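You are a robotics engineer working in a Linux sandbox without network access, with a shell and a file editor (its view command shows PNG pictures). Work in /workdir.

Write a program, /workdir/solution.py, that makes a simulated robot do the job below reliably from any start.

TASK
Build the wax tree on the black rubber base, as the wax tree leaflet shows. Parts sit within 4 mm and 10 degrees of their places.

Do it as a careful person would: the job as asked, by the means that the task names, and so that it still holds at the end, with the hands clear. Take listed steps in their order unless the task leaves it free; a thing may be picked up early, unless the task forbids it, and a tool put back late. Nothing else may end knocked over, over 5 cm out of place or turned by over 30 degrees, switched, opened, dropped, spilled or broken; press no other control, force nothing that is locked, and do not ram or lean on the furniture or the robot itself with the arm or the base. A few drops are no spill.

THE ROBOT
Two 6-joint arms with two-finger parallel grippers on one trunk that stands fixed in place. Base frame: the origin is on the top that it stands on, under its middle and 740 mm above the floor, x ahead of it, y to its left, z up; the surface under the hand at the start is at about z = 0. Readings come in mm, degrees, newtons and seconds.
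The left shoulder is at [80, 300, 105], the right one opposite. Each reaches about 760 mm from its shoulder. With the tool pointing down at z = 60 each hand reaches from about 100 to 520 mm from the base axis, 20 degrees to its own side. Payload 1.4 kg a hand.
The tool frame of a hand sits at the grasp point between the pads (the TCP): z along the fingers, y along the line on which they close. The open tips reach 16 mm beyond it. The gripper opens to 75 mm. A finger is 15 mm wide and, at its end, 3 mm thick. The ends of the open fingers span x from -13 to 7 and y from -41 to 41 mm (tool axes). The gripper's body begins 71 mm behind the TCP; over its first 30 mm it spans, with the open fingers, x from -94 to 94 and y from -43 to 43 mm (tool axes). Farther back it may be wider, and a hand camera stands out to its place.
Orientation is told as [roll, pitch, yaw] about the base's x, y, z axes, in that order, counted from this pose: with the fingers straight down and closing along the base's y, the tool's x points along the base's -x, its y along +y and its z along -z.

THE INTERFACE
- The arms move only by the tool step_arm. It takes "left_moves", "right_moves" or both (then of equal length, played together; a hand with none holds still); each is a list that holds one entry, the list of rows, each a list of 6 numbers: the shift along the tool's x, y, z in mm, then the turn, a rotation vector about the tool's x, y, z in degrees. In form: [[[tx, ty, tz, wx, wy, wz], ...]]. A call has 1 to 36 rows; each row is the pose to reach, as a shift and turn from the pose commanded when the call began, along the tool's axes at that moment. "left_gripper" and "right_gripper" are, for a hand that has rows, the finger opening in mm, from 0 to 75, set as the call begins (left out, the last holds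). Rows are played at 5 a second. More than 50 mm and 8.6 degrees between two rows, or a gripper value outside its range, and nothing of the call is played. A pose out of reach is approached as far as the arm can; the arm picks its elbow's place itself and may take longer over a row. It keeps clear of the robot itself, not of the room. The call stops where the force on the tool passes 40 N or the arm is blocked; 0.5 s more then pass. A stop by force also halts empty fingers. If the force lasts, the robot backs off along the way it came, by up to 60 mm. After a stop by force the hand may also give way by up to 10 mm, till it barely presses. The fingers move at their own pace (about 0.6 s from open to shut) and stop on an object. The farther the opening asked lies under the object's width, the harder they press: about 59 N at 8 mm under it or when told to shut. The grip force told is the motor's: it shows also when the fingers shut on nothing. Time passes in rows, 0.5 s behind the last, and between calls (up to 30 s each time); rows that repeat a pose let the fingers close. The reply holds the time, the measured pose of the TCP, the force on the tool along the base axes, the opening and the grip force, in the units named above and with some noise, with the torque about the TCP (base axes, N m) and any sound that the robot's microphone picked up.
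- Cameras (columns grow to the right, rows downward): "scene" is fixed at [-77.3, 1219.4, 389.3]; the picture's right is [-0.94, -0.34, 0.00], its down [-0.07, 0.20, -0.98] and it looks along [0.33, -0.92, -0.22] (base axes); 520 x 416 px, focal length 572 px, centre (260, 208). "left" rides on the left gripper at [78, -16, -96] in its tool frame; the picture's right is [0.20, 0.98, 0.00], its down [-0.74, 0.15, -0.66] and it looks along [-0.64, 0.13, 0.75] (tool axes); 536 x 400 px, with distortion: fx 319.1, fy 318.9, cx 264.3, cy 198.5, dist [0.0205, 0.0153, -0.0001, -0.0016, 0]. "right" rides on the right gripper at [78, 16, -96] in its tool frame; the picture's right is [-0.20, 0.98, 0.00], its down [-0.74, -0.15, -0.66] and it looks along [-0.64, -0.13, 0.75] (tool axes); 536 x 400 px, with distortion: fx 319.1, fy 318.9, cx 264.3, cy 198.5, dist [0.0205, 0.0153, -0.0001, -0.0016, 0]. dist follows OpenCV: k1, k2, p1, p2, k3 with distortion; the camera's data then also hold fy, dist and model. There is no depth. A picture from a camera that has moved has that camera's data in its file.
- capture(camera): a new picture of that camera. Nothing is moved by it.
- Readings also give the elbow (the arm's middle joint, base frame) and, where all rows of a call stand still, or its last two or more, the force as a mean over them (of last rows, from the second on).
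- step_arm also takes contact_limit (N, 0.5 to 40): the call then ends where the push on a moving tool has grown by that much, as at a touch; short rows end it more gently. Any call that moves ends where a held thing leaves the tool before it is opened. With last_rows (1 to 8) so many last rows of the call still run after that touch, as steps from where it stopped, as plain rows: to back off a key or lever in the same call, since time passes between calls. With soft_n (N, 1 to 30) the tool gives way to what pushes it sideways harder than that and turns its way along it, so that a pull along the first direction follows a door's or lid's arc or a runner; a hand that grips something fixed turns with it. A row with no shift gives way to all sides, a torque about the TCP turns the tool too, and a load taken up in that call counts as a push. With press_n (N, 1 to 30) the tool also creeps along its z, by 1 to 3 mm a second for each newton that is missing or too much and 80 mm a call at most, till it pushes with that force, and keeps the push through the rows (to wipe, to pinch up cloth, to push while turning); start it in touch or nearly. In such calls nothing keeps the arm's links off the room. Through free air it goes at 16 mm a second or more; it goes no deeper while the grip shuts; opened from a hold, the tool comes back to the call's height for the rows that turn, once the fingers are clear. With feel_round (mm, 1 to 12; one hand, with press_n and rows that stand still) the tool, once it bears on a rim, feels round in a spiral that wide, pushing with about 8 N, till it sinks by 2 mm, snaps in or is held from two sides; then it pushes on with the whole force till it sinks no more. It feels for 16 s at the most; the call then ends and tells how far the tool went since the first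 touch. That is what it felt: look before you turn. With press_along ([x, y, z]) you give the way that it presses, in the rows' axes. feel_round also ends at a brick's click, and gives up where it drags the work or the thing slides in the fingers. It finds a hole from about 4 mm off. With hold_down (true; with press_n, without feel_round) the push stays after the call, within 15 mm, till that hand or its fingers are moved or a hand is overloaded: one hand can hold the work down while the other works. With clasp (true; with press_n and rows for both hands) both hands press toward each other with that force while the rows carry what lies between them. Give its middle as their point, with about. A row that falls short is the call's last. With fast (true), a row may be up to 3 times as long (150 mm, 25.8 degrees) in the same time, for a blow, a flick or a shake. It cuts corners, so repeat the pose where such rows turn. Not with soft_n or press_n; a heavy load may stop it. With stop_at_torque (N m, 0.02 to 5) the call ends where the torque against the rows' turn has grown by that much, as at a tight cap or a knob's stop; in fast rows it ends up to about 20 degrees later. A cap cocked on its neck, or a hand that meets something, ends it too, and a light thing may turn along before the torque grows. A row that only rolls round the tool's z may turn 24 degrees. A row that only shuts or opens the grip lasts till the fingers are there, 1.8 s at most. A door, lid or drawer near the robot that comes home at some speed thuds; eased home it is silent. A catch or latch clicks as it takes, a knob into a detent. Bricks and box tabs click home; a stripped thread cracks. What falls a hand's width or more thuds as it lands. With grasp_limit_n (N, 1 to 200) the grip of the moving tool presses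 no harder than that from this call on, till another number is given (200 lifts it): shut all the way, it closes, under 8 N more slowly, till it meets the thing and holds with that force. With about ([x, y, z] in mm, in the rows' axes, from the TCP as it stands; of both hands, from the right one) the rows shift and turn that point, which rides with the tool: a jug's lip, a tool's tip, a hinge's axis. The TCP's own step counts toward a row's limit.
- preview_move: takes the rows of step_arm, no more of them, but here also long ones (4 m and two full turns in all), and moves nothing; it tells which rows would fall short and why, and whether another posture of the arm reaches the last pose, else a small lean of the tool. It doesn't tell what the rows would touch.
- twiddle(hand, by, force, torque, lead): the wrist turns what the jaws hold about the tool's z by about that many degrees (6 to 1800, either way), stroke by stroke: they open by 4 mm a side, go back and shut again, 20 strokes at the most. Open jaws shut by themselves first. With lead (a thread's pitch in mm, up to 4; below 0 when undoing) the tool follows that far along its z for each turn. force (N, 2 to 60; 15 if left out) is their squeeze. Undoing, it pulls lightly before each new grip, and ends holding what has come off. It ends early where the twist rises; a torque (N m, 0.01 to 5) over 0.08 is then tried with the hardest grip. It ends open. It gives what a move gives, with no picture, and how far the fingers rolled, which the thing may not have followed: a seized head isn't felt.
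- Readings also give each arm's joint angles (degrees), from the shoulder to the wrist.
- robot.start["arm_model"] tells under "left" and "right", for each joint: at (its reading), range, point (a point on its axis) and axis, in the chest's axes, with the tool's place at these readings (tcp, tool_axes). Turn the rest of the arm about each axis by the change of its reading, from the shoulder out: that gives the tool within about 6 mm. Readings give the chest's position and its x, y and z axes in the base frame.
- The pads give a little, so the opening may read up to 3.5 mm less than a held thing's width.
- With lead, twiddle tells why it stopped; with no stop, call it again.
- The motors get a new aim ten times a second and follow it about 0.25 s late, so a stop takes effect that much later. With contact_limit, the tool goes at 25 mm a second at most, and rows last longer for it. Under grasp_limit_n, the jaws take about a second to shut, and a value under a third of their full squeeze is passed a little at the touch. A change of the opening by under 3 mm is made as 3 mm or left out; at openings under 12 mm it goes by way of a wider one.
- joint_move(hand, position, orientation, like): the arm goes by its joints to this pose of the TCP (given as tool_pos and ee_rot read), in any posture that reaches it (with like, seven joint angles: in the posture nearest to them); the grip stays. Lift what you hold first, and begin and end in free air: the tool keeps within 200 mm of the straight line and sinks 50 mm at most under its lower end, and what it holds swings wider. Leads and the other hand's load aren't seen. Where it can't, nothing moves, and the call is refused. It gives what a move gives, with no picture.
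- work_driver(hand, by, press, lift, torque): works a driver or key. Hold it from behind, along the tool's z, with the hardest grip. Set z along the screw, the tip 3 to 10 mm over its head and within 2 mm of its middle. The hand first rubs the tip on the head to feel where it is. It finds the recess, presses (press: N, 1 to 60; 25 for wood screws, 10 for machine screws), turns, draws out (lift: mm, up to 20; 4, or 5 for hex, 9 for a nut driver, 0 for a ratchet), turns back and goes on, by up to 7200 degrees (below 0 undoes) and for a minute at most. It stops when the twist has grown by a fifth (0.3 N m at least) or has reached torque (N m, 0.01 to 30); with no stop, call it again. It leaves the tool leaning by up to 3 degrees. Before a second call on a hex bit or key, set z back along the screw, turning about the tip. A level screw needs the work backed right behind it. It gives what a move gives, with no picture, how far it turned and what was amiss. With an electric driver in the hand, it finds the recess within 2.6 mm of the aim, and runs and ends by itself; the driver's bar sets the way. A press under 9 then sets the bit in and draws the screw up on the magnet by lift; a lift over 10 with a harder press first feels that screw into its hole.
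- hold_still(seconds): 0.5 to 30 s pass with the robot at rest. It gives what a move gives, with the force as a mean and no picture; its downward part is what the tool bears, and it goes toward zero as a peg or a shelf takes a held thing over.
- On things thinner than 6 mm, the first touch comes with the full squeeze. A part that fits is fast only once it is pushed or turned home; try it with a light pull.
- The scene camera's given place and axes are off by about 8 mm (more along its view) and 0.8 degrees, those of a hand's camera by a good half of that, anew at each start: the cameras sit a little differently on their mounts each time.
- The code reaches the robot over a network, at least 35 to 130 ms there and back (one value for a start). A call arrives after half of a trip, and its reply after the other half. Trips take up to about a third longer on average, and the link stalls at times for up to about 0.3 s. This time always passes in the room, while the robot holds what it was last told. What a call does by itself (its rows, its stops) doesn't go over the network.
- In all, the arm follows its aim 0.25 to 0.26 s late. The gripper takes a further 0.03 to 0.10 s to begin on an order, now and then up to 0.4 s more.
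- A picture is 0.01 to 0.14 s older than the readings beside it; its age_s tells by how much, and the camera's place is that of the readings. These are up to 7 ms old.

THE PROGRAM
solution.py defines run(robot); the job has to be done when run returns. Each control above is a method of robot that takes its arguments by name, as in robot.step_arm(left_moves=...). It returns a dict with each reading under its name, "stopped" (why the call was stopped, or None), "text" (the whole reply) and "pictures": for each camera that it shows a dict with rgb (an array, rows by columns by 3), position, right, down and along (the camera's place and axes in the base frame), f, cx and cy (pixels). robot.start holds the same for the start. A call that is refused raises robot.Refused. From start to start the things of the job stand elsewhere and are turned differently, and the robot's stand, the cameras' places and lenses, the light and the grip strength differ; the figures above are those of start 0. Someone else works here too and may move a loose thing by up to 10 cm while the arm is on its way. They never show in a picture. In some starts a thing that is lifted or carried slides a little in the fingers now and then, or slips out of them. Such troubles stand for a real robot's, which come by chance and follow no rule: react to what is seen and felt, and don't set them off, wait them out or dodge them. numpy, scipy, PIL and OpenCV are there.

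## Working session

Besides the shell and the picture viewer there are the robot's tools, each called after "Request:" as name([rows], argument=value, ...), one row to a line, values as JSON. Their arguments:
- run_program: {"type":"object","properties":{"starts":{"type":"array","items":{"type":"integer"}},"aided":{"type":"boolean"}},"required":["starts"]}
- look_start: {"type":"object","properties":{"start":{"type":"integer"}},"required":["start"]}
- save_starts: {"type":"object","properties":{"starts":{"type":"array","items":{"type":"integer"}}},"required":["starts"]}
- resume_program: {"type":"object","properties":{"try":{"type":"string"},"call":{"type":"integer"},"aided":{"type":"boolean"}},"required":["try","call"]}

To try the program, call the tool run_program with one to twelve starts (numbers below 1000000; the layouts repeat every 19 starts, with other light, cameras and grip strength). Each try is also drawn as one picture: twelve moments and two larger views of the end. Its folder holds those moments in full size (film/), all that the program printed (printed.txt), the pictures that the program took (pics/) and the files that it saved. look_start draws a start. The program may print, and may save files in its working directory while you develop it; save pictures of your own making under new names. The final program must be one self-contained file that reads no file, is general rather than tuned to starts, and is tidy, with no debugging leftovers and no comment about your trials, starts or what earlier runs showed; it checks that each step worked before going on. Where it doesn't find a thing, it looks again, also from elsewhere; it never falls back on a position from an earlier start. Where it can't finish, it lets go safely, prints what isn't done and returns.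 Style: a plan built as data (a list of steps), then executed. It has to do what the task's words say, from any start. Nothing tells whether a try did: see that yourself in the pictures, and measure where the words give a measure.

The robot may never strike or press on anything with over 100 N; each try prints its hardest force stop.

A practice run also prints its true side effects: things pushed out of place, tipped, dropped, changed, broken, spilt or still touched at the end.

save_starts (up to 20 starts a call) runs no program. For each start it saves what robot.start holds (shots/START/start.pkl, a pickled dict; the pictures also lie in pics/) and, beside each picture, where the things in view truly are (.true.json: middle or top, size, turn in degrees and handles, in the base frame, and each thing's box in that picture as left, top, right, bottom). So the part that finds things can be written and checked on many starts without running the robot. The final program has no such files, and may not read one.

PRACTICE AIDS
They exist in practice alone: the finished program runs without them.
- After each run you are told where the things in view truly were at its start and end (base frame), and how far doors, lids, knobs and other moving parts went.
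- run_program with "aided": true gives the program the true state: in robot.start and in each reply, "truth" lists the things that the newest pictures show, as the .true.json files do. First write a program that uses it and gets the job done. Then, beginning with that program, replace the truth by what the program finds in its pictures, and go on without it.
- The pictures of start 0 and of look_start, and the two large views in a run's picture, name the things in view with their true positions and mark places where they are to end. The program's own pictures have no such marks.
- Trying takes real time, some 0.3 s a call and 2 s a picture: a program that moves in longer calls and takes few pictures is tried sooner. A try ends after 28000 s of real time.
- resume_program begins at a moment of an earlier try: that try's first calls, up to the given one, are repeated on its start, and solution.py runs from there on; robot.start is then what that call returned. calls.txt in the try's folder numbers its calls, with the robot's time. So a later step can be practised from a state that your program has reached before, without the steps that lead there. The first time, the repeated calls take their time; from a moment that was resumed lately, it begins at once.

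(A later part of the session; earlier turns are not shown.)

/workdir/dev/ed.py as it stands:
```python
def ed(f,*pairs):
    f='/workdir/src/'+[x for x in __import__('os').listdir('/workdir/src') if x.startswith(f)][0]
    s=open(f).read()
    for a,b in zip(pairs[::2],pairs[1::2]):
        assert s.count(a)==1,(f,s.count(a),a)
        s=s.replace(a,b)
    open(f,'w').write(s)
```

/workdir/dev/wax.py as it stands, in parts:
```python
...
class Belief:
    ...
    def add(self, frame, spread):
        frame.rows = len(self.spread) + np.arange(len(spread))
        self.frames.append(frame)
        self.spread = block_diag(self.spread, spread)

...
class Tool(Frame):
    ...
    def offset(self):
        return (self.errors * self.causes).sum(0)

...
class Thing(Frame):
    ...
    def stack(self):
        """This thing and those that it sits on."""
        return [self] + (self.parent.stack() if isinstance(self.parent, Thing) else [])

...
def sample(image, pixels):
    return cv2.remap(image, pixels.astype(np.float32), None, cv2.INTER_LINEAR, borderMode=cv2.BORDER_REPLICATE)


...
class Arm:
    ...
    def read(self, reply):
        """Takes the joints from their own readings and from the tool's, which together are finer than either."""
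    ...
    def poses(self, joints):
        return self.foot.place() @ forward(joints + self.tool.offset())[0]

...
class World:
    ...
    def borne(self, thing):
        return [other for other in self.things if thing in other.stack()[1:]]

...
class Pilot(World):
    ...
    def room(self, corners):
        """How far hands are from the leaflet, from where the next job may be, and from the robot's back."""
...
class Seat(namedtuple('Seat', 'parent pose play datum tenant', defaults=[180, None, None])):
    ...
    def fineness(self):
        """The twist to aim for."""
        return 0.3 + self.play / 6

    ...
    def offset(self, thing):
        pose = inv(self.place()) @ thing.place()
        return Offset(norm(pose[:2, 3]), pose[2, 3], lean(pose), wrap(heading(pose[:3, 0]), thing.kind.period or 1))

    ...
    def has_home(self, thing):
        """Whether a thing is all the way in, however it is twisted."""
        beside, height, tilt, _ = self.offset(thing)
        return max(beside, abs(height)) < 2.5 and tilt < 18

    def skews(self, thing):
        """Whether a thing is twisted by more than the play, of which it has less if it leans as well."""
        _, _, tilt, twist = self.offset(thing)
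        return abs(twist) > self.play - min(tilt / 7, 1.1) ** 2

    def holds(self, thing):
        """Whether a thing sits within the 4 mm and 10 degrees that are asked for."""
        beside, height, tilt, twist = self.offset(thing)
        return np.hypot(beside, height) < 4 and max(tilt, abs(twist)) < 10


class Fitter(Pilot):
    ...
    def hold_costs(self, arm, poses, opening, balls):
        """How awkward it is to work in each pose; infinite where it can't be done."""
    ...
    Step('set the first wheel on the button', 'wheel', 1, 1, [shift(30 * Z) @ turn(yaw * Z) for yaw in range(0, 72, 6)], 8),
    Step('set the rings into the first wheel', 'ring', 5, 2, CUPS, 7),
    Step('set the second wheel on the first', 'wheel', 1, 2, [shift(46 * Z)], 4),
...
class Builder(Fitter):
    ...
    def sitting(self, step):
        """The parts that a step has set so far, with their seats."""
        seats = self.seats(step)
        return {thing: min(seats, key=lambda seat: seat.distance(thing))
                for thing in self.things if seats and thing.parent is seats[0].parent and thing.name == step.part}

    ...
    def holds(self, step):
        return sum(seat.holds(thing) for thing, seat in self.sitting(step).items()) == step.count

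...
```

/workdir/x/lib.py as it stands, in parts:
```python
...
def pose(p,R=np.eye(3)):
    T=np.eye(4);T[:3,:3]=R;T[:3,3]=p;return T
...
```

```bash
cd /workdir/dev; cat > e57.py <<'E'
from ed import ed
ed('i_', '''        """Whether a thing is twisted by more than the play, of which it has less if it leans as well."""
        _, _, tilt, twist = self.offset(thing)
        return abs(twist) > self.play - min(tilt / 7, 1.1) ** 2
''', '''        return abs(self.offset(thing).twist) > self.play
''', "return 0.3 + self.play / 6", "return 0.2 + self.play / 5")
import re
p='/workdir/src/j_plan.py';s=open(p).read();s=s.replace("CUPS, 7)","CUPS, 6)");open(p,'w').write(s)
E
python e57.py; sh build.sh; awk '{print length}' wax.py | sort -n | awk '{a[NR]=$1} END{print a[NR], a[NR-5], a[NR-20], a[NR-60], NR}'; awk 'length>132{print FILENAME":"FNR": "length}' ../src/*.py; python -m pyflakes wax.py 2>&1 | head; sed -n 1,54p ../src/a_*.py; cat ../src/c_*.py; sed -n 1,106p ../src/d_*.py
```

```text
146 136 129 122 2182
../src/e_picture.py:175: 138
../src/f_arm.py:61: 135
../src/g_world.py:20: 139
../src/g_world.py:163: 134
../src/g_world.py:252: 146
../src/g_world.py:264: 134
../src/h_pilot.py:180: 136
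../src/i_skills.py:125: 140
../src/i_skills.py:146: 136
../src/j_plan.py:66: 133
python3.13: No module named pyflakes
"""Builds the wax tree on the rubber base.

The arms are soft and their readings are off by degrees, so all is done by eye: the outlines of the parts are fitted in
the hand cameras' pictures, one Kalman filter holds the parts' poses and the arms' errors, and a hand is nudged until the
part that it holds is seen to be in place. Lengths are in mm, angles in degrees.
"""
import itertools
from collections import Counter, namedtuple
from contextlib import suppress

import cv2
import numpy as np
from scipy.linalg import block_diag
from scipy.sparse.csgraph import dijkstra
from scipy.spatial import ConvexHull
from scipy.spatial.distance import cdist
from scipy.spatial.transform import Rotation


class Trouble(Exception):
    """A step did not work out."""


class Astray(Trouble):
    """A hand did not quite get to its goal."""


# ---------------------------------------------------------------- geometry

X, Y, Z = np.eye(3)
RAD = np.pi / 180
norm, inv = np.linalg.norm, np.linalg.inv


def unit(v):
    return v / np.maximum(norm(v, axis=-1, keepdims=True), 1e-9)


def wrap(angle, period=360):
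    return (angle + period / 2) % period - period / 2


def heading(v):
    return np.arctan2(v[..., 1], v[..., 0]) / RAD


def shift(v):
    """The pose for a shift, or a stack of poses for many."""
    T = np.zeros(np.shape(v)[:-1] + (4, 4)) + np.eye(4)
    T[..., :3, 3] = v
    return T


def turn(v):
# ---------------------------------------------------------------- the arms' build
# Joints, from the foot out: swing, shoulder, elbow, wrist pitch, wrist side, roll.

FEET = {'left': (60, 300, 0), 'right': (60, -300, 0)}
LOWEST, HIGHEST = np.array([-145, -85, 25, -88, -88, -118]), np.array([145, 115, 173, 88, 88, 118])
STIFFNESS = np.array([80, 80, 80, 10, 10, 10]) * RAD  # N m for a degree
SWING, SHOULDER = np.eye(6)[:2]
FINGERS_DOWN = np.diag([-1.0, 1, -1, 1])
PINCH = np.array([-1, 0, 9])  # the point between the pads that holds a part


def finger(side):
    """A finger with its pad at y = 0, from sections of (front z, back x, back z, inner and outer y at front and back)."""
    sections = [(14.79, -5.99, 14.79, -0.36, 2.92, -0.36, 3.07), (-11.83, -30.14, -11.83, 0.91, 7.63, 0.91, 7.36),
                (-52.33, -82.61, -69.66, 2.84, 24.46, 3.67, 32.03), (-55, -80, -60, 2.97, 25.4, 3.2, 12)]
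    corners = [[(6.4, a, z), (6.4, b, z), (x, c, back), (x, d, back)] for z, x, back, a, b, c, d in sections]
    return Shape([np.array(a + b) * [1, side, 1] for a, b in zip(corners, corners[1:])])


FINGERS = {side: finger(side) for side in (-1, 1)}
PALM = Shape([slab([(9, -58), (-94, -69), (-94, -100), (9, -100)], 56)])
HAND = Shape([PALM.points, grid((60, 104), (-30, 30), (-84, -122)), grid((-120, 0), (-40, 40), (-100, -200))])
SELF_BALLS = np.array([(x, side * y, z, r) for side in (-1, 1)  # the robot keeps these off the axes of its own links
                       for x, y, z, r in [(84, 14, -115, 53), (-14, 45, -77, 62), (-4, 44, -6, 46)]])


def forward(joints):
    """The tool's pose in the frame of the foot, and the places of shoulder, elbow and the two wrist joints."""
    swing, shoulder, elbow, pitch, side, roll = np.moveaxis(np.radians(joints), -1, 0)[..., None]
    out, across = np.cos(swing) * X + np.sin(swing) * Y, np.cos(swing) * Y - np.sin(swing) * X

    def way(angle):
        return np.sin(angle) * out + np.cos(angle) * Z

    wrist, level = way(shoulder + elbow + pitch), way(shoulder + elbow + pitch + np.pi / 2)
    links = [105.05 * Z + 20 * out, 264 * way(shoulder), 252.24 * way(shoulder + elbow - 13.76 * RAD), 74 * wrist]
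    knots = np.cumsum(np.stack(links, -2), -2)
    z, sideways = np.cos(side) * wrist + np.sin(side) * across, np.cos(side) * across - np.sin(side) * wrist
    x, y = np.cos(roll) * level + np.sin(roll) * sideways, np.cos(roll) * sideways - np.sin(roll) * level
    T = np.zeros(x.shape[:-1] + (4, 4))
    T[..., :3, :] = np.stack([x, y, z, knots[..., 3, :] + 44 * x + 166.3 * z], -1)
    T[..., 3, 3] = 1
    return T, knots


def inverse(T):
    """The joints for tool poses in the frame of the foot; for a pose too far away the elbow is outside its range."""
    x, z = T[..., :3, 0], T[..., :3, 2]
    centre = T[..., :3, 3] - 44 * x - 166.3 * z - 105.05 * Z
    out = unit(centre * [1, 1, 0])
    across = np.cross(Z, out)
    slope = np.arctan2((z * out).sum(-1), z[..., 2]) % (2 * np.pi)
    level = np.cos(slope)[..., None] * out - np.sin(slope)[..., None] * Z
    roll = np.arctan2((x * np.cross(z, level)).sum(-1), (x * level).sum(-1))
    far, high = (centre * out).sum(-1) - 74 * np.sin(slope) - 20, centre[..., 2] - 74 * np.cos(slope)
    cosine = (far ** 2 + high ** 2 - 264 ** 2 - 252.24 ** 2) / (2 * 264 * 252.24)
    bend = np.arccos(np.clip(cosine, -1, 1))
    shoulder = np.arctan2(far, high) - np.arctan2(252.24 * np.sin(bend), 264 + 252.24 * cosine)
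    elbow = bend + 13.76 * RAD
    side = np.arcsin(np.clip((z * across).sum(-1), -1, 1))
    return np.stack([heading(out) * RAD, shoulder, elbow, slope - shoulder - elbow, side, roll], -1) / RAD


def leeway(joints):
    """About how many degrees are left till a joint's range ends or the hand meets its own arm."""
    T, knots = forward(joints)
    balls = np.einsum('...ij,kj->...ki', T[..., :3, :3], SELF_BALLS[:, :3]) + T[..., None, :3, 3] - knots[..., :1, :]
    left = np.minimum(joints - LOWEST, HIGHEST - joints).min(-1)
    for link, girth in (knots[..., 1:2, :] - knots[..., :1, :], 0), (-knots[..., :1, :], 11):
        along = np.clip((balls * link).sum(-1) / (link * link).sum(-1), 0, 1)[..., None]
        left = np.minimum(left, (norm(balls - along * link, axis=-1) - SELF_BALLS[:, 3] - girth).min(-1) / 3)
    return left


def jacobian(joints):
    """The tool's motion in its own axes for a degree of each joint."""
    T = forward(joints + 0.01 * np.eye(7, 6, -1))[0]
    return six_of(inv(T[0]) @ T[1:]).T / 0.01


def weight_torque(joints):
    T, knots = forward(joints + 0.01 * np.eye(7, 6, -1))
    energy = 9.81e-3 * (knots[..., 2] @ [0.7, 1.2, 0.725, 0.625] + 0.75 * T[:, 2] @ [-40, 0, -95, 1])
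    return (energy[1:] - energy[0]) / (0.01 * RAD)


def friction(joints):
    """By how many degrees each joint trails its aim, as it turns backward and as it turns forward."""
    load = weight_torque(joints) / STIFFNESS
    return np.array([0.45, 0.48, 0.5, 0.78, 0.66, 0.78]) + 0.15 * np.abs(load) + np.outer([-0.025, 0.025], load)


def raised(joints, height):
    """The joints that have the pads higher up; the hand tips as far as it must to get there."""
    pinch = forward(joints)[0] @ shift(PINCH)
    across = carry(turn(joints[0] * Z), Y) @ pinch[:3, :3]
    tips = np.arange(-30, 31, 2)
    options = inverse(shift(height * Z) @ pinch @ turn(np.outer(tips, across)) @ shift(-PINCH))
    return options[np.argmax(np.minimum(leeway(options), 3) - np.abs(tips) / 100)]


def grasp_pose(height, yaw, tilt):
    """The tool's pose when it pinches an upright axis at a height; a positive tilt lowers the camera."""
    return shift(height * Z) @ turn(np.multiply.outer(yaw, Z)) @ turn(np.multiply.outer(tilt, -Y)) @ FINGERS_DOWN @ shift(-PINCH)
# ---------------------------------------------------------------- what is believed

class Belief:
    """An extended Kalman filter; each frame owns some rows of its covariance."""

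    def __init__(self):
        self.frames = []
        self.spread = np.zeros((0, 0))

    def add(self, frame, spread):
        frame.rows = len(self.spread) + np.arange(len(spread))
        self.frames.append(frame)
        self.spread = block_diag(self.spread, spread)

    def remove(self, frame):
        self.frames.remove(frame)
        self.spread = np.delete(np.delete(self.spread, frame.rows, 0), frame.rows, 1)
        for other in self.frames:
            if other.rows[0] > frame.rows[0]:
                other.rows = other.rows - len(frame.rows)

    def measure(self, sensitivity, surprise, noise):
        shared = sensitivity @ self.spread
        gain = np.linalg.solve(shared @ sensitivity.T + noise, shared).T
        self.spread -= gain @ shared
        self.spread = (self.spread + self.spread.T) / 2
        step = gain @ surprise
        for frame in self.frames:
            frame.correct(step[frame.rows])


class Frame:
    """An uncertain pose that rides on another frame, or on the table if it has no parent."""

    def __init__(self, belief, parent, pose, spread):
        self.belief, self.parent, self.pose = belief, parent, pose
        self.effect = np.eye(6)
        belief.add(self, spread)

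    def correct(self, step):
        self.pose = self.pose @ motion(step)

    def place(self):
        return self.parent.place() @ self.pose if self.parent else self.pose

    def sensitivity(self):
        """How this frame moves, in its own axes, with each unknown of the filter."""
        if self.parent:
            rates = adjoint(inv(self.pose)) @ self.parent.sensitivity()
        else:
            rates = np.zeros((6, len(self.belief.spread)))
        rates[:, self.rows] += self.effect
        return rates

    def seen_from(self, other):
        """This frame's pose in another one, and that pose's sensitivity."""
        if other is None:
            return self.place(), self.sensitivity()
        pose = inv(other.place()) @ self.place()
        return pose, self.sensitivity() - adjoint(inv(pose)) @ other.sensitivity()

    def loosen(self, spread):
        self.belief.spread[np.ix_(self.rows, self.rows)] += spread

    def attach(self, parent):
        self.pose, rates = self.seen_from(parent)
        self.parent = parent
        spread = self.belief.spread
        spread[self.rows] = rates @ spread
        spread[:, self.rows] = spread @ rates.T


class Tool(Frame):
    """The tool's true pose. A joint is off by a fixed angle, by its give and its play under load, and by chance."""

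    CHANCE = np.array([0.12, 0.07, 0.07, 0.09, 0.09, 0.1])

    def __init__(self, belief, foot):
        sigmas = np.r_[2, 1, 1, 2.5, 2.5, 4, [0.02] * 3, [0.05] * 3, [0.1] * 6, self.CHANCE]
        super().__init__(belief, foot, np.eye(4), variance(sigmas))
        self.errors = np.outer([0, -0.05, -0.08, 0], np.ones(6))
        self.joints, self.causes = np.zeros(6), np.ones((4, 6))

    def offset(self):
        return (self.errors * self.causes).sum(0)

    def correct(self, step):
        self.errors += step.reshape(4, 6)
        self.pose = forward(self.joints + self.offset())[0]

    def doubt(self):
        self.loosen(variance(np.r_[[0.03] * 6, [0] * 12, self.CHANCE]))

    def follow(self, joints, aim):
        """Takes the joints' readings after a move."""
        load = weight_torque(joints) / STIFFNESS + aim - joints
        self.joints, self.causes[1], self.causes[2] = joints, load, np.tanh(load / 0.3)
        self.errors[3] = 0
        chance, spread = self.rows[18:], self.belief.spread
        spread[chance] = 0
        spread[:, chance] = 0
        self.loosen(variance(np.r_[[0.015] * 6, [0] * 12, self.CHANCE]))
        self.pose = forward(joints + self.offset())[0]
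        self.effect = np.tile(jacobian(joints + self.offset()), 4) * self.causes.ravel()
```

```bash
cd /workdir/dev; sed -n 172,177p ../src/e_picture.py; cp wax.py /tmp/before.py; cat > e58.py <<'E'
from ed import ed
ed('f_', "position=pose[:3, 3].tolist(), orientation=angles.tolist(), like=self.angles)", "position=pose[:3, 3].tolist(), orientation=angles.tolist(),\n                                          like=self.angles)")
ed('g_', """        trust = 0.5 * (1 - hidden[row, column]) * np.where(grey, 1, (camera[2, 3] / far[shown]) ** 3)  # low views miss spots behind things
""", """        # A low view misses the bare spots behind things.
        trust = 0.5 * (1 - hidden[row, column]) * np.where(grey, 1, (camera[2, 3] / far[shown]) ** 3)
""",
"            if len(thing.misses) > thing.proven + bool(thing.parent) and not self.borne(thing) and not isinstance(thing.parent, Tool):",
"            if (len(thing.misses) > thing.proven + bool(thing.parent)\n                    and not self.borne(thing) and not isinstance(thing.parent, Tool)):",
"fit.count > 20), key=lambda fit:", "fit.count > 20),\n                   key=lambda fit:",
"cv2.MORPH_OPEN, np.ones((9, 9) if", "cv2.MORPH_OPEN,\n                                       np.ones((9, 9) if")
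ed('h_', "(not found()), [3 + 12", "(not found()),\n                            [3 + 12")
ed('i_', "            costs = np.where(np.abs(poses[:, 2, 1]) < 0.2, costs + rise, np.inf) + self.hold_costs(arm, stages @ grasps, gape, balls).max(0)",
"            costs = (np.where(np.abs(poses[:, 2, 1]) < 0.2, costs + rise, np.inf)\n                     + self.hold_costs(arm, stages @ grasps, gape, balls).max(0))",
"self.ground.end - points[:, 1], self.room(", "self.ground.end - points[:, 1],\n                       self.room(")
ed('j_', '''        return {thing: seat for thing, seat in self.sitting(step).items()
                if self.touch_ups[thing] < self.TOUCH_UPS * (seat.skews''', '''        return {thing: seat for thing, seat in self.sitting(step).items() if self.touch_ups[thing]
                < self.TOUCH_UPS * (seat.skews''')
E
python e58.py; sh build.sh; python - <<'E'
import ast,re,collections
a,b=open('/tmp/before.py').read(),open('wax.py').read()
print(ast.dump(ast.parse(a))==ast.dump(ast.parse(b)))
t=ast.parse(b);names=set()
for n in ast.walk(t):
    if isinstance(n,(ast.FunctionDef,ast.ClassDef)): names.add(n.name)
    if isinstance(n,ast.Name) and isinstance(n.ctx,ast.Store): names.add(n.id)
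    if isinstance(n,ast.Attribute) and isinstance(n.ctx,ast.Store): names.add(n.attr)
    if isinstance(n,ast.arg): names.add(n.arg)
c=collections.Counter(re.findall(r'\w+',b))
print([n for n in names if c[n]<2])
print(re.findall(r'open\(|truth|pickle|print\(.*',b))
E
```

```text
            pose = solid.pose @ motion(step)
        hits = found & (np.abs(offset - rates[:, :6] @ (step - gone)) < 1)
        shaded = (sample(self.rgb, (pixels - 2 * outward)[None])[0].max(1) < 40) & (solid.colour != 'black')
        green = (sample(self.masks['green'], np.stack([pixels - outward, pixels + 3 * outward])) > 0.5).all(0) & (solid.colour == 'green')
        wood = sample(self.wood, (pixels - outward)[None])[0] > 0.5
        share = hits.mean() / (1 - min(np.mean(shaded & ~hits), 0.2))
True
['run']
["print(f'Trying again: {trouble}.')", "print(f'Not done: {step.title}.')", "print('The wax tree stands as the leaflet shows it.')"]
```

```bash
cd /workdir/dev; cat > e59.py <<'E'
from ed import ed
ed('e_', """        green = (sample(self.masks['green'], np.stack([pixels - outward, pixels + 3 * outward])) > 0.5).all(0) & (solid.colour == 'green')
""", """        sides = np.stack([pixels - outward, pixels + 3 * outward])
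        green = (sample(self.masks['green'], sides) > 0.5).all(0) & (solid.colour == 'green')
""")
ed('j_', '''        return {thing: seat for thing, seat in self.sitting(step).items() if self.touch_ups[thing]
                < self.TOUCH_UPS * (seat.skews(thing) if seat.has_home(thing) and seat.holds(thing) else 2)}
''', '''
        def need(thing, seat):
            return seat.skews(thing) if seat.has_home(thing) and seat.holds(thing) else 2

        return {thing: seat for thing, seat in self.sitting(step).items() if self.touch_ups[thing] < self.TOUCH_UPS * need(thing, seat)}
'''.replace(" if self.touch_ups", "\n                if self.touch_ups"))
E
grep -n "sides" ../src/e_picture.py; python e59.py; sh build.sh; cd ..; cp -r src src_071; cp dev/wax.py solution.py; cp dev/wax.py final_candidate_3.py; python -c "import ast;ast.parse(open('solution.py').read())"; wc solution.py; df -h /workdir | tail -1
```

```text
  2195  14220 115056 solution.py
/dev/vda        252G   42G   40G  51% /
```

Request:
run_program(starts=[146,147,148,149,150,151,152,153,154,155,156,157])

```text
start 146: the program ran to its end; ended at 1229 s after 1071 calls; force stops 0; side effects: none; picture: runs/071_start146/film.png
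truly, at the start (base frame, mm): rubber sprue base middle [349.0, 88.0, 13.0], turned -100.0 degrees; wax sprue button middle [191.0, -34.0, 21.0], turned -41.0 degrees; wax runner wheel middle [140.0, 201.0, 29.0], turned -47.0 degrees; wax ring pattern middle [182.0, -155.0, 24.0], turned -87.0 degrees; wax ring pattern middle [228.0, -153.0, 24.0], turned -87.0 degrees; wax ring pattern middle [274.0, -150.0, 24.0], turned -87.0 degrees; wax ring pattern middle [320.0, -148.0, 24.0], turned -87.0 degrees; wax runner wheel middle [232.0, 328.0, 29.0], turned 63.0 degrees; wax crescent pattern middle [179.0, -105.0, 20.0], turned -87.0 degrees; wax crescent pattern middle [225.0, -103.0, 20.0], turned -87.0 degrees; wax crescent pattern middle [271.0, -101.0, 20.0], turned -87.0 degrees; wax crescent pattern middle [317.0, -98.0, 20.0], turned -87.0 degrees; wax runner wheel middle [384.0, 316.0, 29.0], turned 95.0 degrees; wax drop pattern middle [258.0, 197.0, 24.0], turned -87.0 degrees; wax drop pattern middle [304.0, 199.0, 24.0], turned -87.0 degrees; wax drop pattern middle [350.0, 201.0, 24.0], turned -87.0 degrees
truly, at the end (base frame, mm): rubber sprue base middle [349.0, 88.0, 13.0], turned -100.0 degrees; wax sprue button middle [348.0, 88.0, 28.0], turned -3.0 degrees; wax runner wheel middle [346.0, 87.0, 158.0], turned -69.0 degrees; wax ring pattern middle [368.0, 113.0, 60.0], turned -30.0 degrees; wax ring pattern middle [318.0, 79.0, 60.0], turned -69.0 degrees; wax ring pattern middle [329.0, 112.0, 60.0], turned -143.0 degrees; wax ring pattern middle [378.0, 77.0, 60.0], turned -109.0 degrees; wax runner wheel middle [345.0, 87.0, 112.0], turned -69.0 degrees; wax crescent pattern middle [378.0, 80.0, 102.0], turned -108.0 degrees; wax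 crescent pattern middle [329.0, 112.0, 102.0], turned 38.0 degrees; wax crescent pattern middle [365.0, 114.0, 102.0], turned -35.0 degrees; wax crescent pattern middle [319.0, 76.0, 102.0], turned -68.0 degrees; wax runner wheel middle [348.0, 85.0, 66.0], turned 2.0 degrees; wax drop pattern middle [330.0, 111.0, 151.0], turned 40.0 degrees; wax drop pattern middle [380.0, 79.0, 151.0], turned -106.0 degrees; wax drop pattern middle [352.0, 58.0, 151.0], turned 3.0 degrees
The wax tree stands as the leaflet shows it.

start 147: the program ran to its end; ended at 1043 s after 1009 calls; force stops 0; side effects: none; picture: runs/071_start147/film.png
truly, at the start (base frame, mm): rubber sprue base middle [392.0, 84.0, 13.0], turned 64.0 degrees; wax sprue button middle [443.0, 400.0, 21.0], turned 79.0 degrees; wax runner wheel middle [219.0, 320.0, 29.0], turned -69.0 degrees; wax ring pattern middle [222.0, -123.0, 24.0], turned -84.0 degrees; wax ring pattern middle [268.0, -118.0, 24.0], turned -84.0 degrees; wax ring pattern middle [314.0, -113.0, 24.0], turned -84.0 degrees; wax ring pattern middle [360.0, -109.0, 24.0], turned -84.0 degrees; wax ring pattern middle [405.0, -104.0, 24.0], turned -84.0 degrees; wax runner wheel middle [345.0, 308.0, 29.0], turned 171.0 degrees; wax crescent pattern middle [217.0, -73.0, 20.0], turned -84.0 degrees; wax crescent pattern middle [263.0, -68.0, 20.0], turned -84.0 degrees; wax crescent pattern middle [309.0, -64.0, 20.0], turned -84.0 degrees; wax crescent pattern middle [354.0, -59.0, 20.0], turned -84.0 degrees; wax crescent pattern middle [400.0, -54.0, 20.0], turned -84.0 degrees; wax runner wheel middle [511.0, 370.0, 29.0], turned 71.0 degrees; wax drop pattern middle [258.0, 200.0, 24.0], turned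 -90.0 degrees
truly, at the end (base frame, mm): rubber sprue base middle [392.0, 84.0, 13.0], turned 64.0 degrees; wax sprue button middle [391.0, 84.0, 28.0], turned 39.0 degrees; wax runner wheel middle [391.0, 82.0, 112.0], turned 5.0 degrees; wax ring pattern middle [421.0, 80.0, 60.0], turned -98.0 degrees; wax ring pattern middle [365.0, 72.0, 60.0], turned -61.0 degrees; wax ring pattern middle [369.0, 107.0, 60.0], turned -143.0 degrees; wax ring pattern middle [394.0, 54.0, 60.0], turned -174.0 degrees; wax runner wheel middle [394.0, 84.0, 66.0], turned 78.0 degrees; wax crescent pattern middle [421.0, 78.0, 102.0], turned -103.0 degrees; wax crescent pattern middle [406.0, 111.0, 102.0], turned -33.0 degrees; wax crescent pattern middle [362.0, 73.0, 102.0], turned -68.0 degrees; wax crescent pattern middle [371.0, 108.0, 102.0], turned -140.0 degrees; wax crescent pattern middle [393.0, 54.0, 102.0], turned -176.0 degrees; wax runner wheel middle [391.0, 82.0, 158.0], turned 9.0 degrees; wax drop pattern middle [421.0, 80.0, 151.0], turned -100.0 degrees; wax drop pattern middle [396.0, 54.0, 151.0], turned 9.0 degrees
The wax tree stands as the leaflet shows it.

start 148: the program ran to its end; ended at 1107 s after 1022 calls; force stops 0; side effects: none; picture: runs/071_start148/film.png
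truly, at the start (base frame, mm): rubber sprue base middle [361.0, -64.0, 13.0], turned 62.0 degrees; wax sprue button middle [180.0, -46.0, 21.0], turned -107.0 degrees; wax ring pattern middle [185.0, -277.0, 24.0], turned -79.0 degrees; wax ring pattern middle [230.0, -269.0, 24.0], turned -79.0 degrees; wax ring pattern middle [276.0, -260.0, 24.0], turned -79.0 degrees; wax ring pattern middle [321.0, -252.0, 24.0], turned -79.0 degrees; wax ring pattern middle [366.0, -243.0, 24.0], turned -79.0 degrees; wax runner wheel middle [362.0, 285.0, 29.0], turned -110.0 degrees; wax crescent pattern middle [176.0, -228.0, 20.0], turned -79.0 degrees; wax crescent pattern middle [221.0, -219.0, 20.0], turned -79.0 degrees; wax crescent pattern middle [266.0, -211.0, 20.0], turned -79.0 degrees; wax crescent pattern middle [312.0, -203.0, 20.0], turned -79.0 degrees; wax crescent pattern middle [357.0, -194.0, 20.0], turned -79.0 degrees; wax runner wheel middle [521.0, 291.0, 29.0], turned -105.0 degrees; wax drop pattern middle [176.0, 68.0, 24.0], turned -86.0 degrees; wax drop pattern middle [222.0, 70.0, 24.0], turned -86.0 degrees
truly, at the end (base frame, mm): rubber sprue base middle [361.0, -64.0, 13.0], turned 62.0 degrees; wax sprue button middle [361.0, -64.0, 28.0], turned 172.0 degrees; wax runner wheel middle [359.0, -65.0, 158.0], turned -66.0 degrees; wax ring pattern middle [365.0, -95.0, 60.0], turned -168.0 degrees; wax ring pattern middle [391.0, -68.0, 60.0], turned 80.0 degrees; wax ring pattern middle [332.0, -76.0, 60.0], turned 118.0 degrees; wax runner wheel middle [363.0, -62.0, 66.0], turned 151.0 degrees; wax crescent pattern middle [377.0, -38.0, 102.0], turned -27.0 degrees; wax crescent pattern middle [364.0, -95.0, 102.0], turned -175.0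 degrees; wax crescent pattern middle [392.0, -73.0, 102.0], turned -101.0 degrees; wax crescent pattern middle [333.0, -75.0, 102.0], turned -71.0 degrees; wax crescent pattern middle [342.0, -41.0, 102.0], turned -143.0 degrees; wax runner wheel middle [359.0, -62.0, 112.0], turned -138.0 degrees; wax drop pattern middle [392.0, -73.0, 151.0], turned -98.0 degrees; wax drop pattern middle [340.0, -43.0, 151.0], turned -136.0 degrees; wax drop pattern middle [366.0, -95.0, 151.0], turned -173.0 degrees
The wax tree stands as the leaflet shows it.

start 149: the program ran to its end; ended at 1234 s after 1043 calls; force stops 0; side effects: none; picture: runs/071_start149/film.png
truly, at the start (base frame, mm): rubber sprue base middle [337.0, 183.0, 13.0], turned -86.0 degrees; wax sprue button middle [427.0, 229.0, 21.0], turned 10.0 degrees; wax runner wheel middle [276.0, 382.0, 29.0], turned 13.0 degrees; wax runner wheel middle [97.0, 451.0, 29.0], turned -125.0 degrees; wax runner wheel middle [438.0, 407.0, 29.0], turned -117.0 degrees; wax drop pattern middle [350.0, 300.0, 24.0], turned -90.0 degrees; wax drop pattern middle [396.0, 300.0, 24.0], turned -90.0 degrees; wax drop pattern middle [442.0, 300.0, 24.0], turned -90.0 degrees; narrow pattern board middle [350.0, 300.0, 7.0], turned -90.0 degrees; pronged bar middle [350.0, -230.0, 9.0], turned 0.0 degrees; pronged bar middle [350.0, -174.0, 9.0], turned 0.0 degrees; pronged bar middle [350.0, -286.0, 9.0], turned 0.0 degrees; sprue block middle [225.0, 170.0, 9.0], turned -90.0 degrees; plating rack frame middle [390.0, -460.0, 108.0], turned -90.0 degrees; copper hook middle [238.0, -430.0, 38.0], turned -90.0 degrees; wide pattern board middle [344.0, 43.0, 7.0], turned -91.0 degrees
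truly, at the end (base frame, mm): rubber sprue base middle [337.0, 183.0, 13.0], turned -86.0 degrees; wax runner wheel middle [338.0, 181.0, 66.0], turned 18.0 degrees; wax ring pattern middle [344.0, 213.0, 60.0], turned -14.0 degrees; wax ring pattern middle [312.0, 202.0, 60.0], turned 55.0 degrees; wax runner wheel middle [334.0, 185.0, 158.0], turned -127.0 degrees; wax crescent pattern middle [346.0, 154.0, 102.0], turned 19.0 degrees; wax crescent pattern middle [368.0, 184.0, 102.0], turned 91.0 degrees; wax runner wheel middle [334.0, 185.0, 112.0], turned -126.0 degrees; wax drop pattern middle [311.0, 203.0, 151.0], turned -125.0 degrees; wax drop pattern middle [368.0, 183.0, 151.0], turned -91.0 degrees; wax drop pattern middle [346.0, 154.0, 151.0], turned 18.0 degrees; wax drop pattern middle [347.0, 213.0, 151.0], turned -20.0 degrees; wax drop pattern middle [313.0, 165.0, 151.0], turned -53.0 degrees; wax star pattern middle [337.0, 184.0, 199.0], turned -19.0 degrees; copper hook middle [238.0, -430.0, 38.0], turned -90.0 degrees; sprue block middle [225.0, 170.0, 9.0], turned -90.0 degrees
The wax tree stands as the leaflet shows it.

start 150: the program ran to its end; ended at 985 s after 892 calls; force stops 0; side effects: none; picture: runs/071_start150/film.png
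truly, at the start (base frame, mm): rubber sprue base middle [339.0, -37.0, 13.0], turned -96.0 degrees; wax sprue button middle [147.0, -43.0, 21.0], turned -138.0 degrees; wax runner wheel middle [251.0, 301.0, 29.0], turned -81.0 degrees; wax ring pattern middle [268.0, -273.0, 24.0], turned -92.0 degrees; wax ring pattern middle [314.0, -274.0, 24.0], turned -92.0 degrees; wax ring pattern middle [360.0, -276.0, 24.0], turned -92.0 degrees; wax ring pattern middle [406.0, -277.0, 24.0], turned -92.0 degrees; wax ring pattern middle [452.0, -279.0, 24.0], turned -92.0 degrees; wax crescent pattern middle [316.0, -224.0, 20.0], turned -92.0 degrees; wax crescent pattern middle [362.0, -226.0, 20.0], turned -92.0 degrees; wax crescent pattern middle [408.0, -227.0, 20.0], turned -92.0 degrees; wax crescent pattern middle [454.0, -229.0, 20.0], turned -92.0 degrees; wax runner wheel middle [444.0, 302.0, 29.0], turned -14.0 degrees; wax drop pattern middle [166.0, 71.0, 24.0], turned -75.0 degrees; wax drop pattern middle [211.0, 83.0, 24.0], turned -75.0 degrees; wax drop pattern middle [255.0, 94.0, 24.0], turned -75.0 degrees
truly, at the end (base frame, mm): rubber sprue base middle [339.0, -37.0, 13.0], turned -96.0 degrees; wax runner wheel middle [337.0, -39.0, 66.0], turned -36.0 degrees; wax ring pattern middle [357.0, -62.0, 60.0], turned -143.0 degrees; wax runner wheel middle [339.0, -33.0, 158.0], turned -180.0 degrees; wax crescent pattern middle [368.0, -27.0, 102.0], turned -71.0 degrees; wax crescent pattern middle [357.0, -62.0, 102.0], turned -142.0 degrees; wax drop pattern middle [357.0, -61.0, 151.0], turned -143.0 degrees; wax drop pattern middle [321.0, -62.0, 151.0], turned -35.0 degrees; wax drop pattern middle [368.0, -27.0, 151.0], turned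 -72.0 degrees; wax drop pattern middle [338.0, -5.0, 151.0], turned 1.0 degrees; wax star pattern middle [339.0, -37.0, 199.0], turned -73.0 degrees; pronged bar middle [350.0, -374.0, 9.0], turned 0.0 degrees; wide pattern board middle [362.0, -251.0, 7.0], turned -92.0 degrees; pronged bar middle [350.0, -430.0, 9.0], turned 0.0 degrees; narrow pattern board middle [257.0, 95.0, 7.0], turned -75.0 degrees; pronged bar middle [350.0, -486.0, 9.0], turned 0.0 degrees
The wax tree stands as the leaflet shows it.

start 151: the program ran to its end; ended at 1058 s after 971 calls; force stops 0; side effects: none; picture: runs/071_start151/film.png
truly, at the start (base frame, mm): rubber sprue base middle [381.0, -15.0, 13.0], turned 25.0 degrees; wax runner wheel middle [204.0, 234.0, 29.0], turned -70.0 degrees; wax ring pattern middle [280.0, -227.0, 24.0], turned -84.0 degrees; wax ring pattern middle [326.0, -222.0, 24.0], turned -84.0 degrees; wax ring pattern middle [372.0, -217.0, 24.0], turned -84.0 degrees; wax ring pattern middle [418.0, -212.0, 24.0], turned -84.0 degrees; wax ring pattern middle [463.0, -207.0, 24.0], turned -84.0 degrees; wax runner wheel middle [382.0, 280.0, 29.0], turned -87.0 degrees; wax crescent pattern middle [321.0, -172.0, 20.0], turned -84.0 degrees; wax crescent pattern middle [366.0, -167.0, 20.0], turned -84.0 degrees; wax crescent pattern middle [412.0, -162.0, 20.0], turned -84.0 degrees; wax crescent pattern middle [458.0, -157.0, 20.0], turned -84.0 degrees; wax runner wheel middle [550.0, 281.0, 29.0], turned 168.0 degrees; wax drop pattern middle [237.0, 114.0, 24.0], turned -86.0 degrees; wax drop pattern middle [283.0, 117.0, 24.0], turned -86.0 degrees; pronged bar middle [350.0, -374.0, 9.0], turned 0.0 degrees
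truly, at the end (base frame, mm): rubber sprue base middle [381.0, -15.0, 13.0], turned 25.0 degrees; wax runner wheel middle [380.0, -12.0, 112.0], turned 178.0 degrees; wax ring pattern middle [362.0, -40.0, 60.0], turned 143.0 degrees; wax ring pattern middle [351.0, -7.0, 60.0], turned -109.0 degrees; wax runner wheel middle [378.0, -14.0, 66.0], turned -109.0 degrees; wax runner wheel middle [383.0, -14.0, 158.0], turned 108.0 degrees; wax drop pattern middle [399.0, -40.0, 151.0], turned -142.0 degrees; wax drop pattern middle [351.0, -5.0, 151.0], turned -111.0 degrees; wax drop pattern middle [410.0, -5.0, 151.0], turned -72.0 degrees; wax star pattern middle [380.0, -15.0, 199.0], turned 140.0 degrees; pronged bar middle [350.0, -374.0, 9.0], turned 0.0 degrees; pronged bar middle [350.0, -430.0, 9.0], turned 0.0 degrees; wide pattern board middle [370.0, -192.0, 7.0], turned -84.0 degrees; narrow pattern board middle [330.0, 119.0, 7.0], turned -86.0 degrees; pronged bar middle [350.0, -486.0, 9.0], turned 0.0 degrees; sprue block middle [225.0, -30.0, 9.0], turned -90.0 degrees
Trying again: the wheel is not where it should be.
The wax tree stands as the leaflet shows it.

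start 152: the program ran to its end; ended at 926 s after 900 calls; force stops 0; side effects: none; picture: runs/071_start152/film.png
truly, at the start (base frame, mm): rubber sprue base middle [385.0, 41.0, 13.0], turned 142.0 degrees; wax sprue button middle [147.0, 178.0, 21.0], turned -57.0 degrees; wax runner wheel middle [281.0, 267.0, 29.0], turned -57.0 degrees; wax ring pattern middle [292.0, -172.0, 24.0], turned -96.0 degrees; wax ring pattern middle [338.0, -177.0, 24.0], turned -96.0 degrees; wax ring pattern middle [384.0, -181.0, 24.0], turned -96.0 degrees; wax ring pattern middle [430.0, -186.0, 24.0], turned -96.0 degrees; wax ring pattern middle [475.0, -190.0, 24.0], turned -96.0 degrees; wax runner wheel middle [416.0, 433.0, 29.0], turned -86.0 degrees; wax crescent pattern middle [297.0, -122.0, 20.0], turned -96.0 degrees; wax crescent pattern middle [343.0, -127.0, 20.0], turned -96.0 degrees; wax crescent pattern middle [389.0, -132.0, 20.0], turned -96.0 degrees; wax crescent pattern middle [435.0, -136.0, 20.0], turned -96.0 degrees; wax crescent pattern middle [480.0, -141.0, 20.0], turned -96.0 degrees; wax runner wheel middle [419.0, 335.0, 29.0], turned -81.0 degrees; wax drop pattern middle [244.0, 166.0, 24.0], turned -87.0 degrees
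truly, at the end (base frame, mm): rubber sprue base middle [385.0, 41.0, 13.0], turned 142.0 degrees; wax sprue button middle [385.0, 41.0, 28.0], turned -18.0 degrees; wax runner wheel middle [384.0, 38.0, 66.0], turned -29.0 degrees; wax ring pattern middle [412.0, 55.0, 60.0], turned -65.0 degrees; wax ring pattern middle [380.0, 73.0, 60.0], turned -175.0 degrees; wax ring pattern middle [369.0, 14.0, 60.0], turned 150.0 degrees; wax ring pattern middle [354.0, 47.0, 60.0], turned -103.0 degrees; wax runner wheel middle [385.0, 43.0, 158.0], turned -172.0 degrees; wax crescent pattern middle [414.0, 55.0, 102.0], turned -63.0 degrees; wax crescent pattern middle [372.0, 14.0, 102.0], turned 156.0 degrees; wax crescent pattern middle [382.0, 71.0, 102.0], turned -177.0 degrees; wax crescent pattern middle [408.0, 19.0, 102.0], turned -138.0 degrees; wax crescent pattern middle [354.0, 48.0, 102.0], turned -99.0 degrees; wax runner wheel middle [382.0, 41.0, 112.0], turned -100.0 degrees; wax drop pattern middle [406.0, 20.0, 151.0], turned -133.0 degrees; wax drop pattern middle [413.0, 55.0, 151.0], turned -67.0 degrees
The wax tree stands as the leaflet shows it.

start 153: the program ran to its end; ended at 962 s after 927 calls; force stops 0; side effects: none; picture: runs/071_start153/film.png
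truly, at the start (base frame, mm): rubber sprue base middle [365.0, 10.0, 13.0], turned -90.0 degrees; wax sprue button middle [408.0, 95.0, 21.0], turned 163.0 degrees; wax runner wheel middle [198.0, 305.0, 29.0], turned -34.0 degrees; wax ring pattern middle [228.0, -188.0, 24.0], turned -82.0 degrees; wax ring pattern middle [273.0, -182.0, 24.0], turned -82.0 degrees; wax ring pattern middle [319.0, -176.0, 24.0], turned -82.0 degrees; wax ring pattern middle [364.0, -170.0, 24.0], turned -82.0 degrees; wax runner wheel middle [154.0, 172.0, 29.0], turned -49.0 degrees; wax crescent pattern middle [221.0, -138.0, 20.0], turned -82.0 degrees; wax crescent pattern middle [267.0, -132.0, 20.0], turned -82.0 degrees; wax crescent pattern middle [312.0, -126.0, 20.0], turned -82.0 degrees; wax crescent pattern middle [358.0, -120.0, 20.0], turned -82.0 degrees; wax runner wheel middle [327.0, 329.0, 29.0], turned 153.0 degrees; wax drop pattern middle [258.0, 176.0, 24.0], turned -94.0 degrees; wax drop pattern middle [304.0, 172.0, 24.0], turned -94.0 degrees; wax drop pattern middle [350.0, 169.0, 24.0], turned -94.0 degrees
truly, at the end (base frame, mm): rubber sprue base middle [365.0, 10.0, 13.0], turned -90.0 degrees; wax sprue button middle [365.0, 10.0, 28.0], turned 141.0 degrees; wax runner wheel middle [364.0, 13.0, 158.0], turned -172.0 degrees; wax ring pattern middle [334.0, 16.0, 60.0], turned -100.0 degrees; wax ring pattern middle [385.0, -13.0, 60.0], turned -138.0 degrees; wax ring pattern middle [393.0, 23.0, 60.0], turned -63.0 degrees; wax ring pattern middle [361.0, 41.0, 60.0], turned -173.0 degrees; wax ring pattern middle [349.0, -16.0, 60.0], turned 148.0 degrees; wax runner wheel middle [366.0, 8.0, 112.0], turned 42.0 degrees; wax crescent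 pattern middle [393.0, 23.0, 102.0], turned -67.0 degrees; wax crescent pattern middle [349.0, -17.0, 102.0], turned 151.0 degrees; wax crescent pattern middle [360.0, 42.0, 102.0], turned -178.0 degrees; wax crescent pattern middle [385.0, -13.0, 102.0], turned -135.0 degrees; wax crescent pattern middle [334.0, 17.0, 102.0], turned -101.0 degrees; wax runner wheel middle [366.0, 8.0, 66.0], turned 42.0 degrees; wax drop pattern middle [388.0, -12.0, 151.0], turned -140.0 degrees
The wax tree stands as the leaflet shows it.

start 154: the program ran to its end; ended at 1367 s after 1094 calls; force stops 0; side effects: none; picture: runs/071_start154/film.png
truly, at the start (base frame, mm): rubber sprue base middle [375.0, 365.0, 13.0], turned 49.0 degrees; wax sprue button middle [103.0, 146.0, 21.0], turned 23.0 degrees; wax runner wheel middle [120.0, 492.0, 29.0], turned 6.0 degrees; wax ring pattern middle [282.0, 132.0, 24.0], turned -83.0 degrees; wax ring pattern middle [327.0, 137.0, 24.0], turned -83.0 degrees; wax ring pattern middle [373.0, 143.0, 24.0], turned -83.0 degrees; wax ring pattern middle [419.0, 148.0, 24.0], turned -83.0 degrees; wax ring pattern middle [464.0, 153.0, 24.0], turned -83.0 degrees; wax runner wheel middle [295.0, 592.0, 29.0], turned -88.0 degrees; wax crescent pattern middle [276.0, 182.0, 20.0], turned -83.0 degrees; wax crescent pattern middle [322.0, 187.0, 20.0], turned -83.0 degrees; wax crescent pattern middle [367.0, 192.0, 20.0], turned -83.0 degrees; wax crescent pattern middle [413.0, 198.0, 20.0], turned -83.0 degrees; wax crescent pattern middle [459.0, 203.0, 20.0], turned -83.0 degrees; wax runner wheel middle [416.0, 628.0, 29.0], turned -83.0 degrees; wax drop pattern middle [283.0, 492.0, 24.0], turned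 -90.0 degrees
truly, at the end (base frame, mm): rubber sprue base middle [375.0, 365.0, 13.0], turned 49.0 degrees; wax sprue button middle [375.0, 365.0, 28.0], turned 44.0 degrees; wax runner wheel middle [377.0, 364.0, 66.0], turned 51.0 degrees; wax ring pattern middle [401.0, 382.0, 60.0], turned -58.0 degrees; wax ring pattern middle [367.0, 396.0, 60.0], turned 17.0 degrees; wax ring pattern middle [344.0, 367.0, 60.0], turned 88.0 degrees; wax ring pattern middle [364.0, 336.0, 60.0], turned -19.0 degrees; wax runner wheel middle [372.0, 366.0, 112.0], turned -92.0 degrees; wax crescent pattern middle [401.0, 383.0, 102.0], turned -56.0 degrees; wax crescent pattern middle [344.0, 367.0, 102.0], turned 88.0 degrees; wax crescent pattern middle [367.0, 395.0, 102.0], turned 15.0 degrees; wax crescent pattern middle [364.0, 336.0, 102.0], turned -19.0 degrees; wax runner wheel middle [372.0, 365.0, 158.0], turned -90.0 degrees; wax drop pattern middle [401.0, 347.0, 151.0], turned -129.0 degrees; wax drop pattern middle [366.0, 334.0, 151.0], turned -22.0 degrees; wax drop pattern middle [400.0, 383.0, 151.0], turned -56.0 degrees
The wax tree stands as the leaflet shows it.

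start 155: the program ran to its end; ended at 1053 s after 945 calls; force stops 0; side effects: none; picture: runs/071_start155/film.png
truly, at the start (base frame, mm): rubber sprue base middle [374.0, -38.0, 13.0], turned -166.0 degrees; wax sprue button middle [156.0, -22.0, 21.0], turned -140.0 degrees; wax runner wheel middle [168.0, 272.0, 29.0], turned -138.0 degrees; wax ring pattern middle [209.0, -282.0, 24.0], turned -82.0 degrees; wax ring pattern middle [254.0, -275.0, 24.0], turned -82.0 degrees; wax ring pattern middle [300.0, -269.0, 24.0], turned -82.0 degrees; wax ring pattern middle [345.0, -262.0, 24.0], turned -82.0 degrees; wax ring pattern middle [391.0, -255.0, 24.0], turned -82.0 degrees; wax runner wheel middle [371.0, 263.0, 29.0], turned 75.0 degrees; wax crescent pattern middle [201.0, -233.0, 20.0], turned -82.0 degrees; wax crescent pattern middle [247.0, -226.0, 20.0], turned -82.0 degrees; wax crescent pattern middle [292.0, -219.0, 20.0], turned -82.0 degrees; wax crescent pattern middle [338.0, -212.0, 20.0], turned -82.0 degrees; wax crescent pattern middle [383.0, -206.0, 20.0], turned -82.0 degrees; wax runner wheel middle [535.0, 275.0, 29.0], turned -109.0 degrees; wax drop pattern middle [169.0, 88.0, 24.0], turned -92.0 degrees
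truly, at the end (base frame, mm): rubber sprue base middle [375.0, -38.0, 13.0], turned -166.0 degrees; wax runner wheel middle [377.0, -37.0, 158.0], turned 106.0 degrees; wax ring pattern middle [345.0, -27.0, 60.0], turned -110.0 degrees; wax ring pattern middle [355.0, -62.0, 60.0], turned -40.0 degrees; wax ring pattern middle [391.0, -63.0, 60.0], turned 32.0 degrees; wax runner wheel middle [377.0, -37.0, 66.0], turned 106.0 degrees; wax crescent pattern middle [344.0, -25.0, 102.0], turned -109.0 degrees; wax crescent pattern middle [404.0, -29.0, 102.0], turned -74.0 degrees; wax crescent pattern middle [354.0, -62.0, 102.0], turned 141.0 degrees; wax crescent pattern middle [390.0, -62.0, 102.0], turned -143.0 degrees; wax runner wheel middle [374.0, -35.0, 112.0], turned 178.0 degrees; wax drop pattern middle [393.0, -62.0, 151.0], turned -146.0 degrees; wax drop pattern middle [345.0, -29.0, 151.0], turned -106.0 degrees; wax drop pattern middle [404.0, -29.0, 151.0], turned -73.0 degrees; wax drop pattern middle [355.0, -62.0, 151.0], turned -37.0 degrees; wax drop pattern middle [374.0, -7.0, 151.0], turned -2.0 degrees
The wax tree stands as the leaflet shows it.

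start 156: the program ran to its end; ended at 1821 s after 1397 calls; force stops 0; side effects: none; picture: runs/071_start156/film.png
truly, at the start (base frame, mm): rubber sprue base middle [373.0, 230.0, 13.0], turned 76.0 degrees; wax sprue button middle [322.0, 585.0, 21.0], turned 32.0 degrees; wax runner wheel middle [32.0, 469.0, 29.0], turned -107.0 degrees; wax ring pattern middle [293.0, 35.0, 24.0], turned -82.0 degrees; wax ring pattern middle [339.0, 42.0, 24.0], turned -82.0 degrees; wax ring pattern middle [384.0, 48.0, 24.0], turned -82.0 degrees; wax ring pattern middle [430.0, 54.0, 24.0], turned -82.0 degrees; wax runner wheel middle [312.0, 513.0, 29.0], turned -99.0 degrees; wax crescent pattern middle [241.0, 79.0, 20.0], turned -82.0 degrees; wax crescent pattern middle [286.0, 85.0, 20.0], turned -82.0 degrees; wax crescent pattern middle [332.0, 91.0, 20.0], turned -82.0 degrees; wax crescent pattern middle [377.0, 97.0, 20.0], turned -82.0 degrees; wax crescent pattern middle [423.0, 104.0, 20.0], turned -82.0 degrees; wax runner wheel middle [449.0, 561.0, 29.0], turned 12.0 degrees; wax drop pattern middle [165.0, 403.0, 24.0], turned -100.0 degrees; wax drop pattern middle [210.0, 395.0, 24.0], turned -100.0 degrees
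truly, at the end (base frame, mm): rubber sprue base middle [373.0, 230.0, 13.0], turned 76.0 degrees; wax sprue button middle [373.0, 230.0, 28.0], turned -68.0 degrees; wax runner wheel middle [374.0, 228.0, 112.0], turned 23.0 degrees; wax ring pattern middle [404.0, 233.0, 60.0], turned -86.0 degrees; wax ring pattern middle [199.0, 519.0, 19.0], turned 147.0 degrees; wax ring pattern middle [380.0, 260.0, 60.0], turned -13.0 degrees; wax ring pattern middle [345.0, 245.0, 60.0], turned 61.0 degrees; wax ring pattern middle [350.0, 210.0, 60.0], turned -46.0 degrees; wax runner wheel middle [370.0, 232.0, 66.0], turned -121.0 degrees; wax crescent pattern middle [378.0, 260.0, 102.0], turned -13.0 degrees; wax crescent pattern middle [403.0, 233.0, 102.0], turned 96.0 degrees; wax crescent pattern middle [346.0, 246.0, 102.0], turned 60.0 degrees; wax crescent pattern middle [348.0, 210.0, 102.0], turned -49.0 degrees; wax runner wheel middle [371.0, 228.0, 158.0], turned -47.0 degrees; wax drop pattern middle [349.0, 209.0, 151.0], turned 134.0 degrees; wax drop pattern middle [385.0, 202.0, 151.0], turned -155.0 degrees
Trying again: stopped in row 5 (left hand): the held thing left the tool; the commanded pose is now the measured one.
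Trying again: the ring is not where it should be.
Trying again: the ring is not where it should be.
Trying again: the ring sits badly in the hand.
Trying again: the ring sits badly in the hand.
Trying again: the ring sits badly in the hand.
Trying again: the ring sits badly in the hand.
Trying again: the ring sits badly in the hand.
Trying again: the ring sits badly in the hand.
Trying again: the ring sits badly in the hand.
Trying again: no way is seen to set the rings into the first wheel.
Trying again: no way is seen to set the rings into the first wheel.
Trying again: no way is seen to set the rings into the first wheel.
Trying again: stopped in row 9 (left hand): the held thing left the tool; the commanded pose is now the measured one.
Not done: set the rings into the first wheel.

start 157: the program ran to its end; ended at 1024 s after 963 calls; force stops 0; side effects: none; picture: runs/071_start157/film.png
truly, at the start (base frame, mm): rubber sprue base middle [339.0, -26.0, 13.0], turned 97.0 degrees; wax runner wheel middle [152.0, 191.0, 29.0], turned 18.0 degrees; wax ring pattern middle [303.0, -242.0, 24.0], turned -90.0 degrees; wax ring pattern middle [349.0, -242.0, 24.0], turned -90.0 degrees; wax ring pattern middle [395.0, -242.0, 24.0], turned -90.0 degrees; wax ring pattern middle [441.0, -243.0, 24.0], turned -90.0 degrees; wax runner wheel middle [285.0, 278.0, 29.0], turned -67.0 degrees; wax crescent pattern middle [258.0, -192.0, 20.0], turned -90.0 degrees; wax crescent pattern middle [304.0, -192.0, 20.0], turned -90.0 degrees; wax crescent pattern middle [350.0, -192.0, 20.0], turned -90.0 degrees; wax crescent pattern middle [396.0, -192.0, 20.0], turned -90.0 degrees; wax crescent pattern middle [442.0, -193.0, 20.0],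 turned -90.0 degrees; wax runner wheel middle [489.0, 296.0, 29.0], turned -104.0 degrees; wax drop pattern middle [249.0, 126.0, 24.0], turned -89.0 degrees; wax drop pattern middle [295.0, 126.0, 24.0], turned -89.0 degrees; wax drop pattern middle [341.0, 127.0, 24.0], turned -89.0 degrees
truly, at the end (base frame, mm): rubber sprue base middle [339.0, -26.0, 13.0], turned 97.0 degrees; wax sprue button middle [339.0, -26.0, 28.0], turned -51.0 degrees; wax runner wheel middle [336.0, -28.0, 158.0], turned -36.0 degrees; wax ring pattern middle [369.0, -19.0, 60.0], turned -70.0 degrees; wax ring pattern middle [339.0, 4.0, 60.0], turned 179.0 degrees; wax runner wheel middle [337.0, -29.0, 66.0], turned -38.0 degrees; wax crescent pattern middle [339.0, 5.0, 102.0], turned 179.0 degrees; wax crescent pattern middle [369.0, -17.0, 102.0], turned -73.0 degrees; wax crescent pattern middle [319.0, -50.0, 102.0], turned 142.0 degrees; wax crescent pattern middle [354.0, -53.0, 102.0], turned -146.0 degrees; wax runner wheel middle [338.0, -23.0, 112.0], turned 178.0 degrees; wax drop pattern middle [357.0, -49.0, 151.0], turned -140.0 degrees; wax drop pattern middle [368.0, -18.0, 151.0], turned -75.0 degrees; wax drop pattern middle [321.0, -53.0, 151.0], turned -39.0 degrees; wax drop pattern middle [310.0, -15.0, 151.0], turned -109.0 degrees; wax drop pattern middle [340.0, 4.0, 151.0], turned -4.0 degrees
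The wax tree stands as the leaflet shows it.
```

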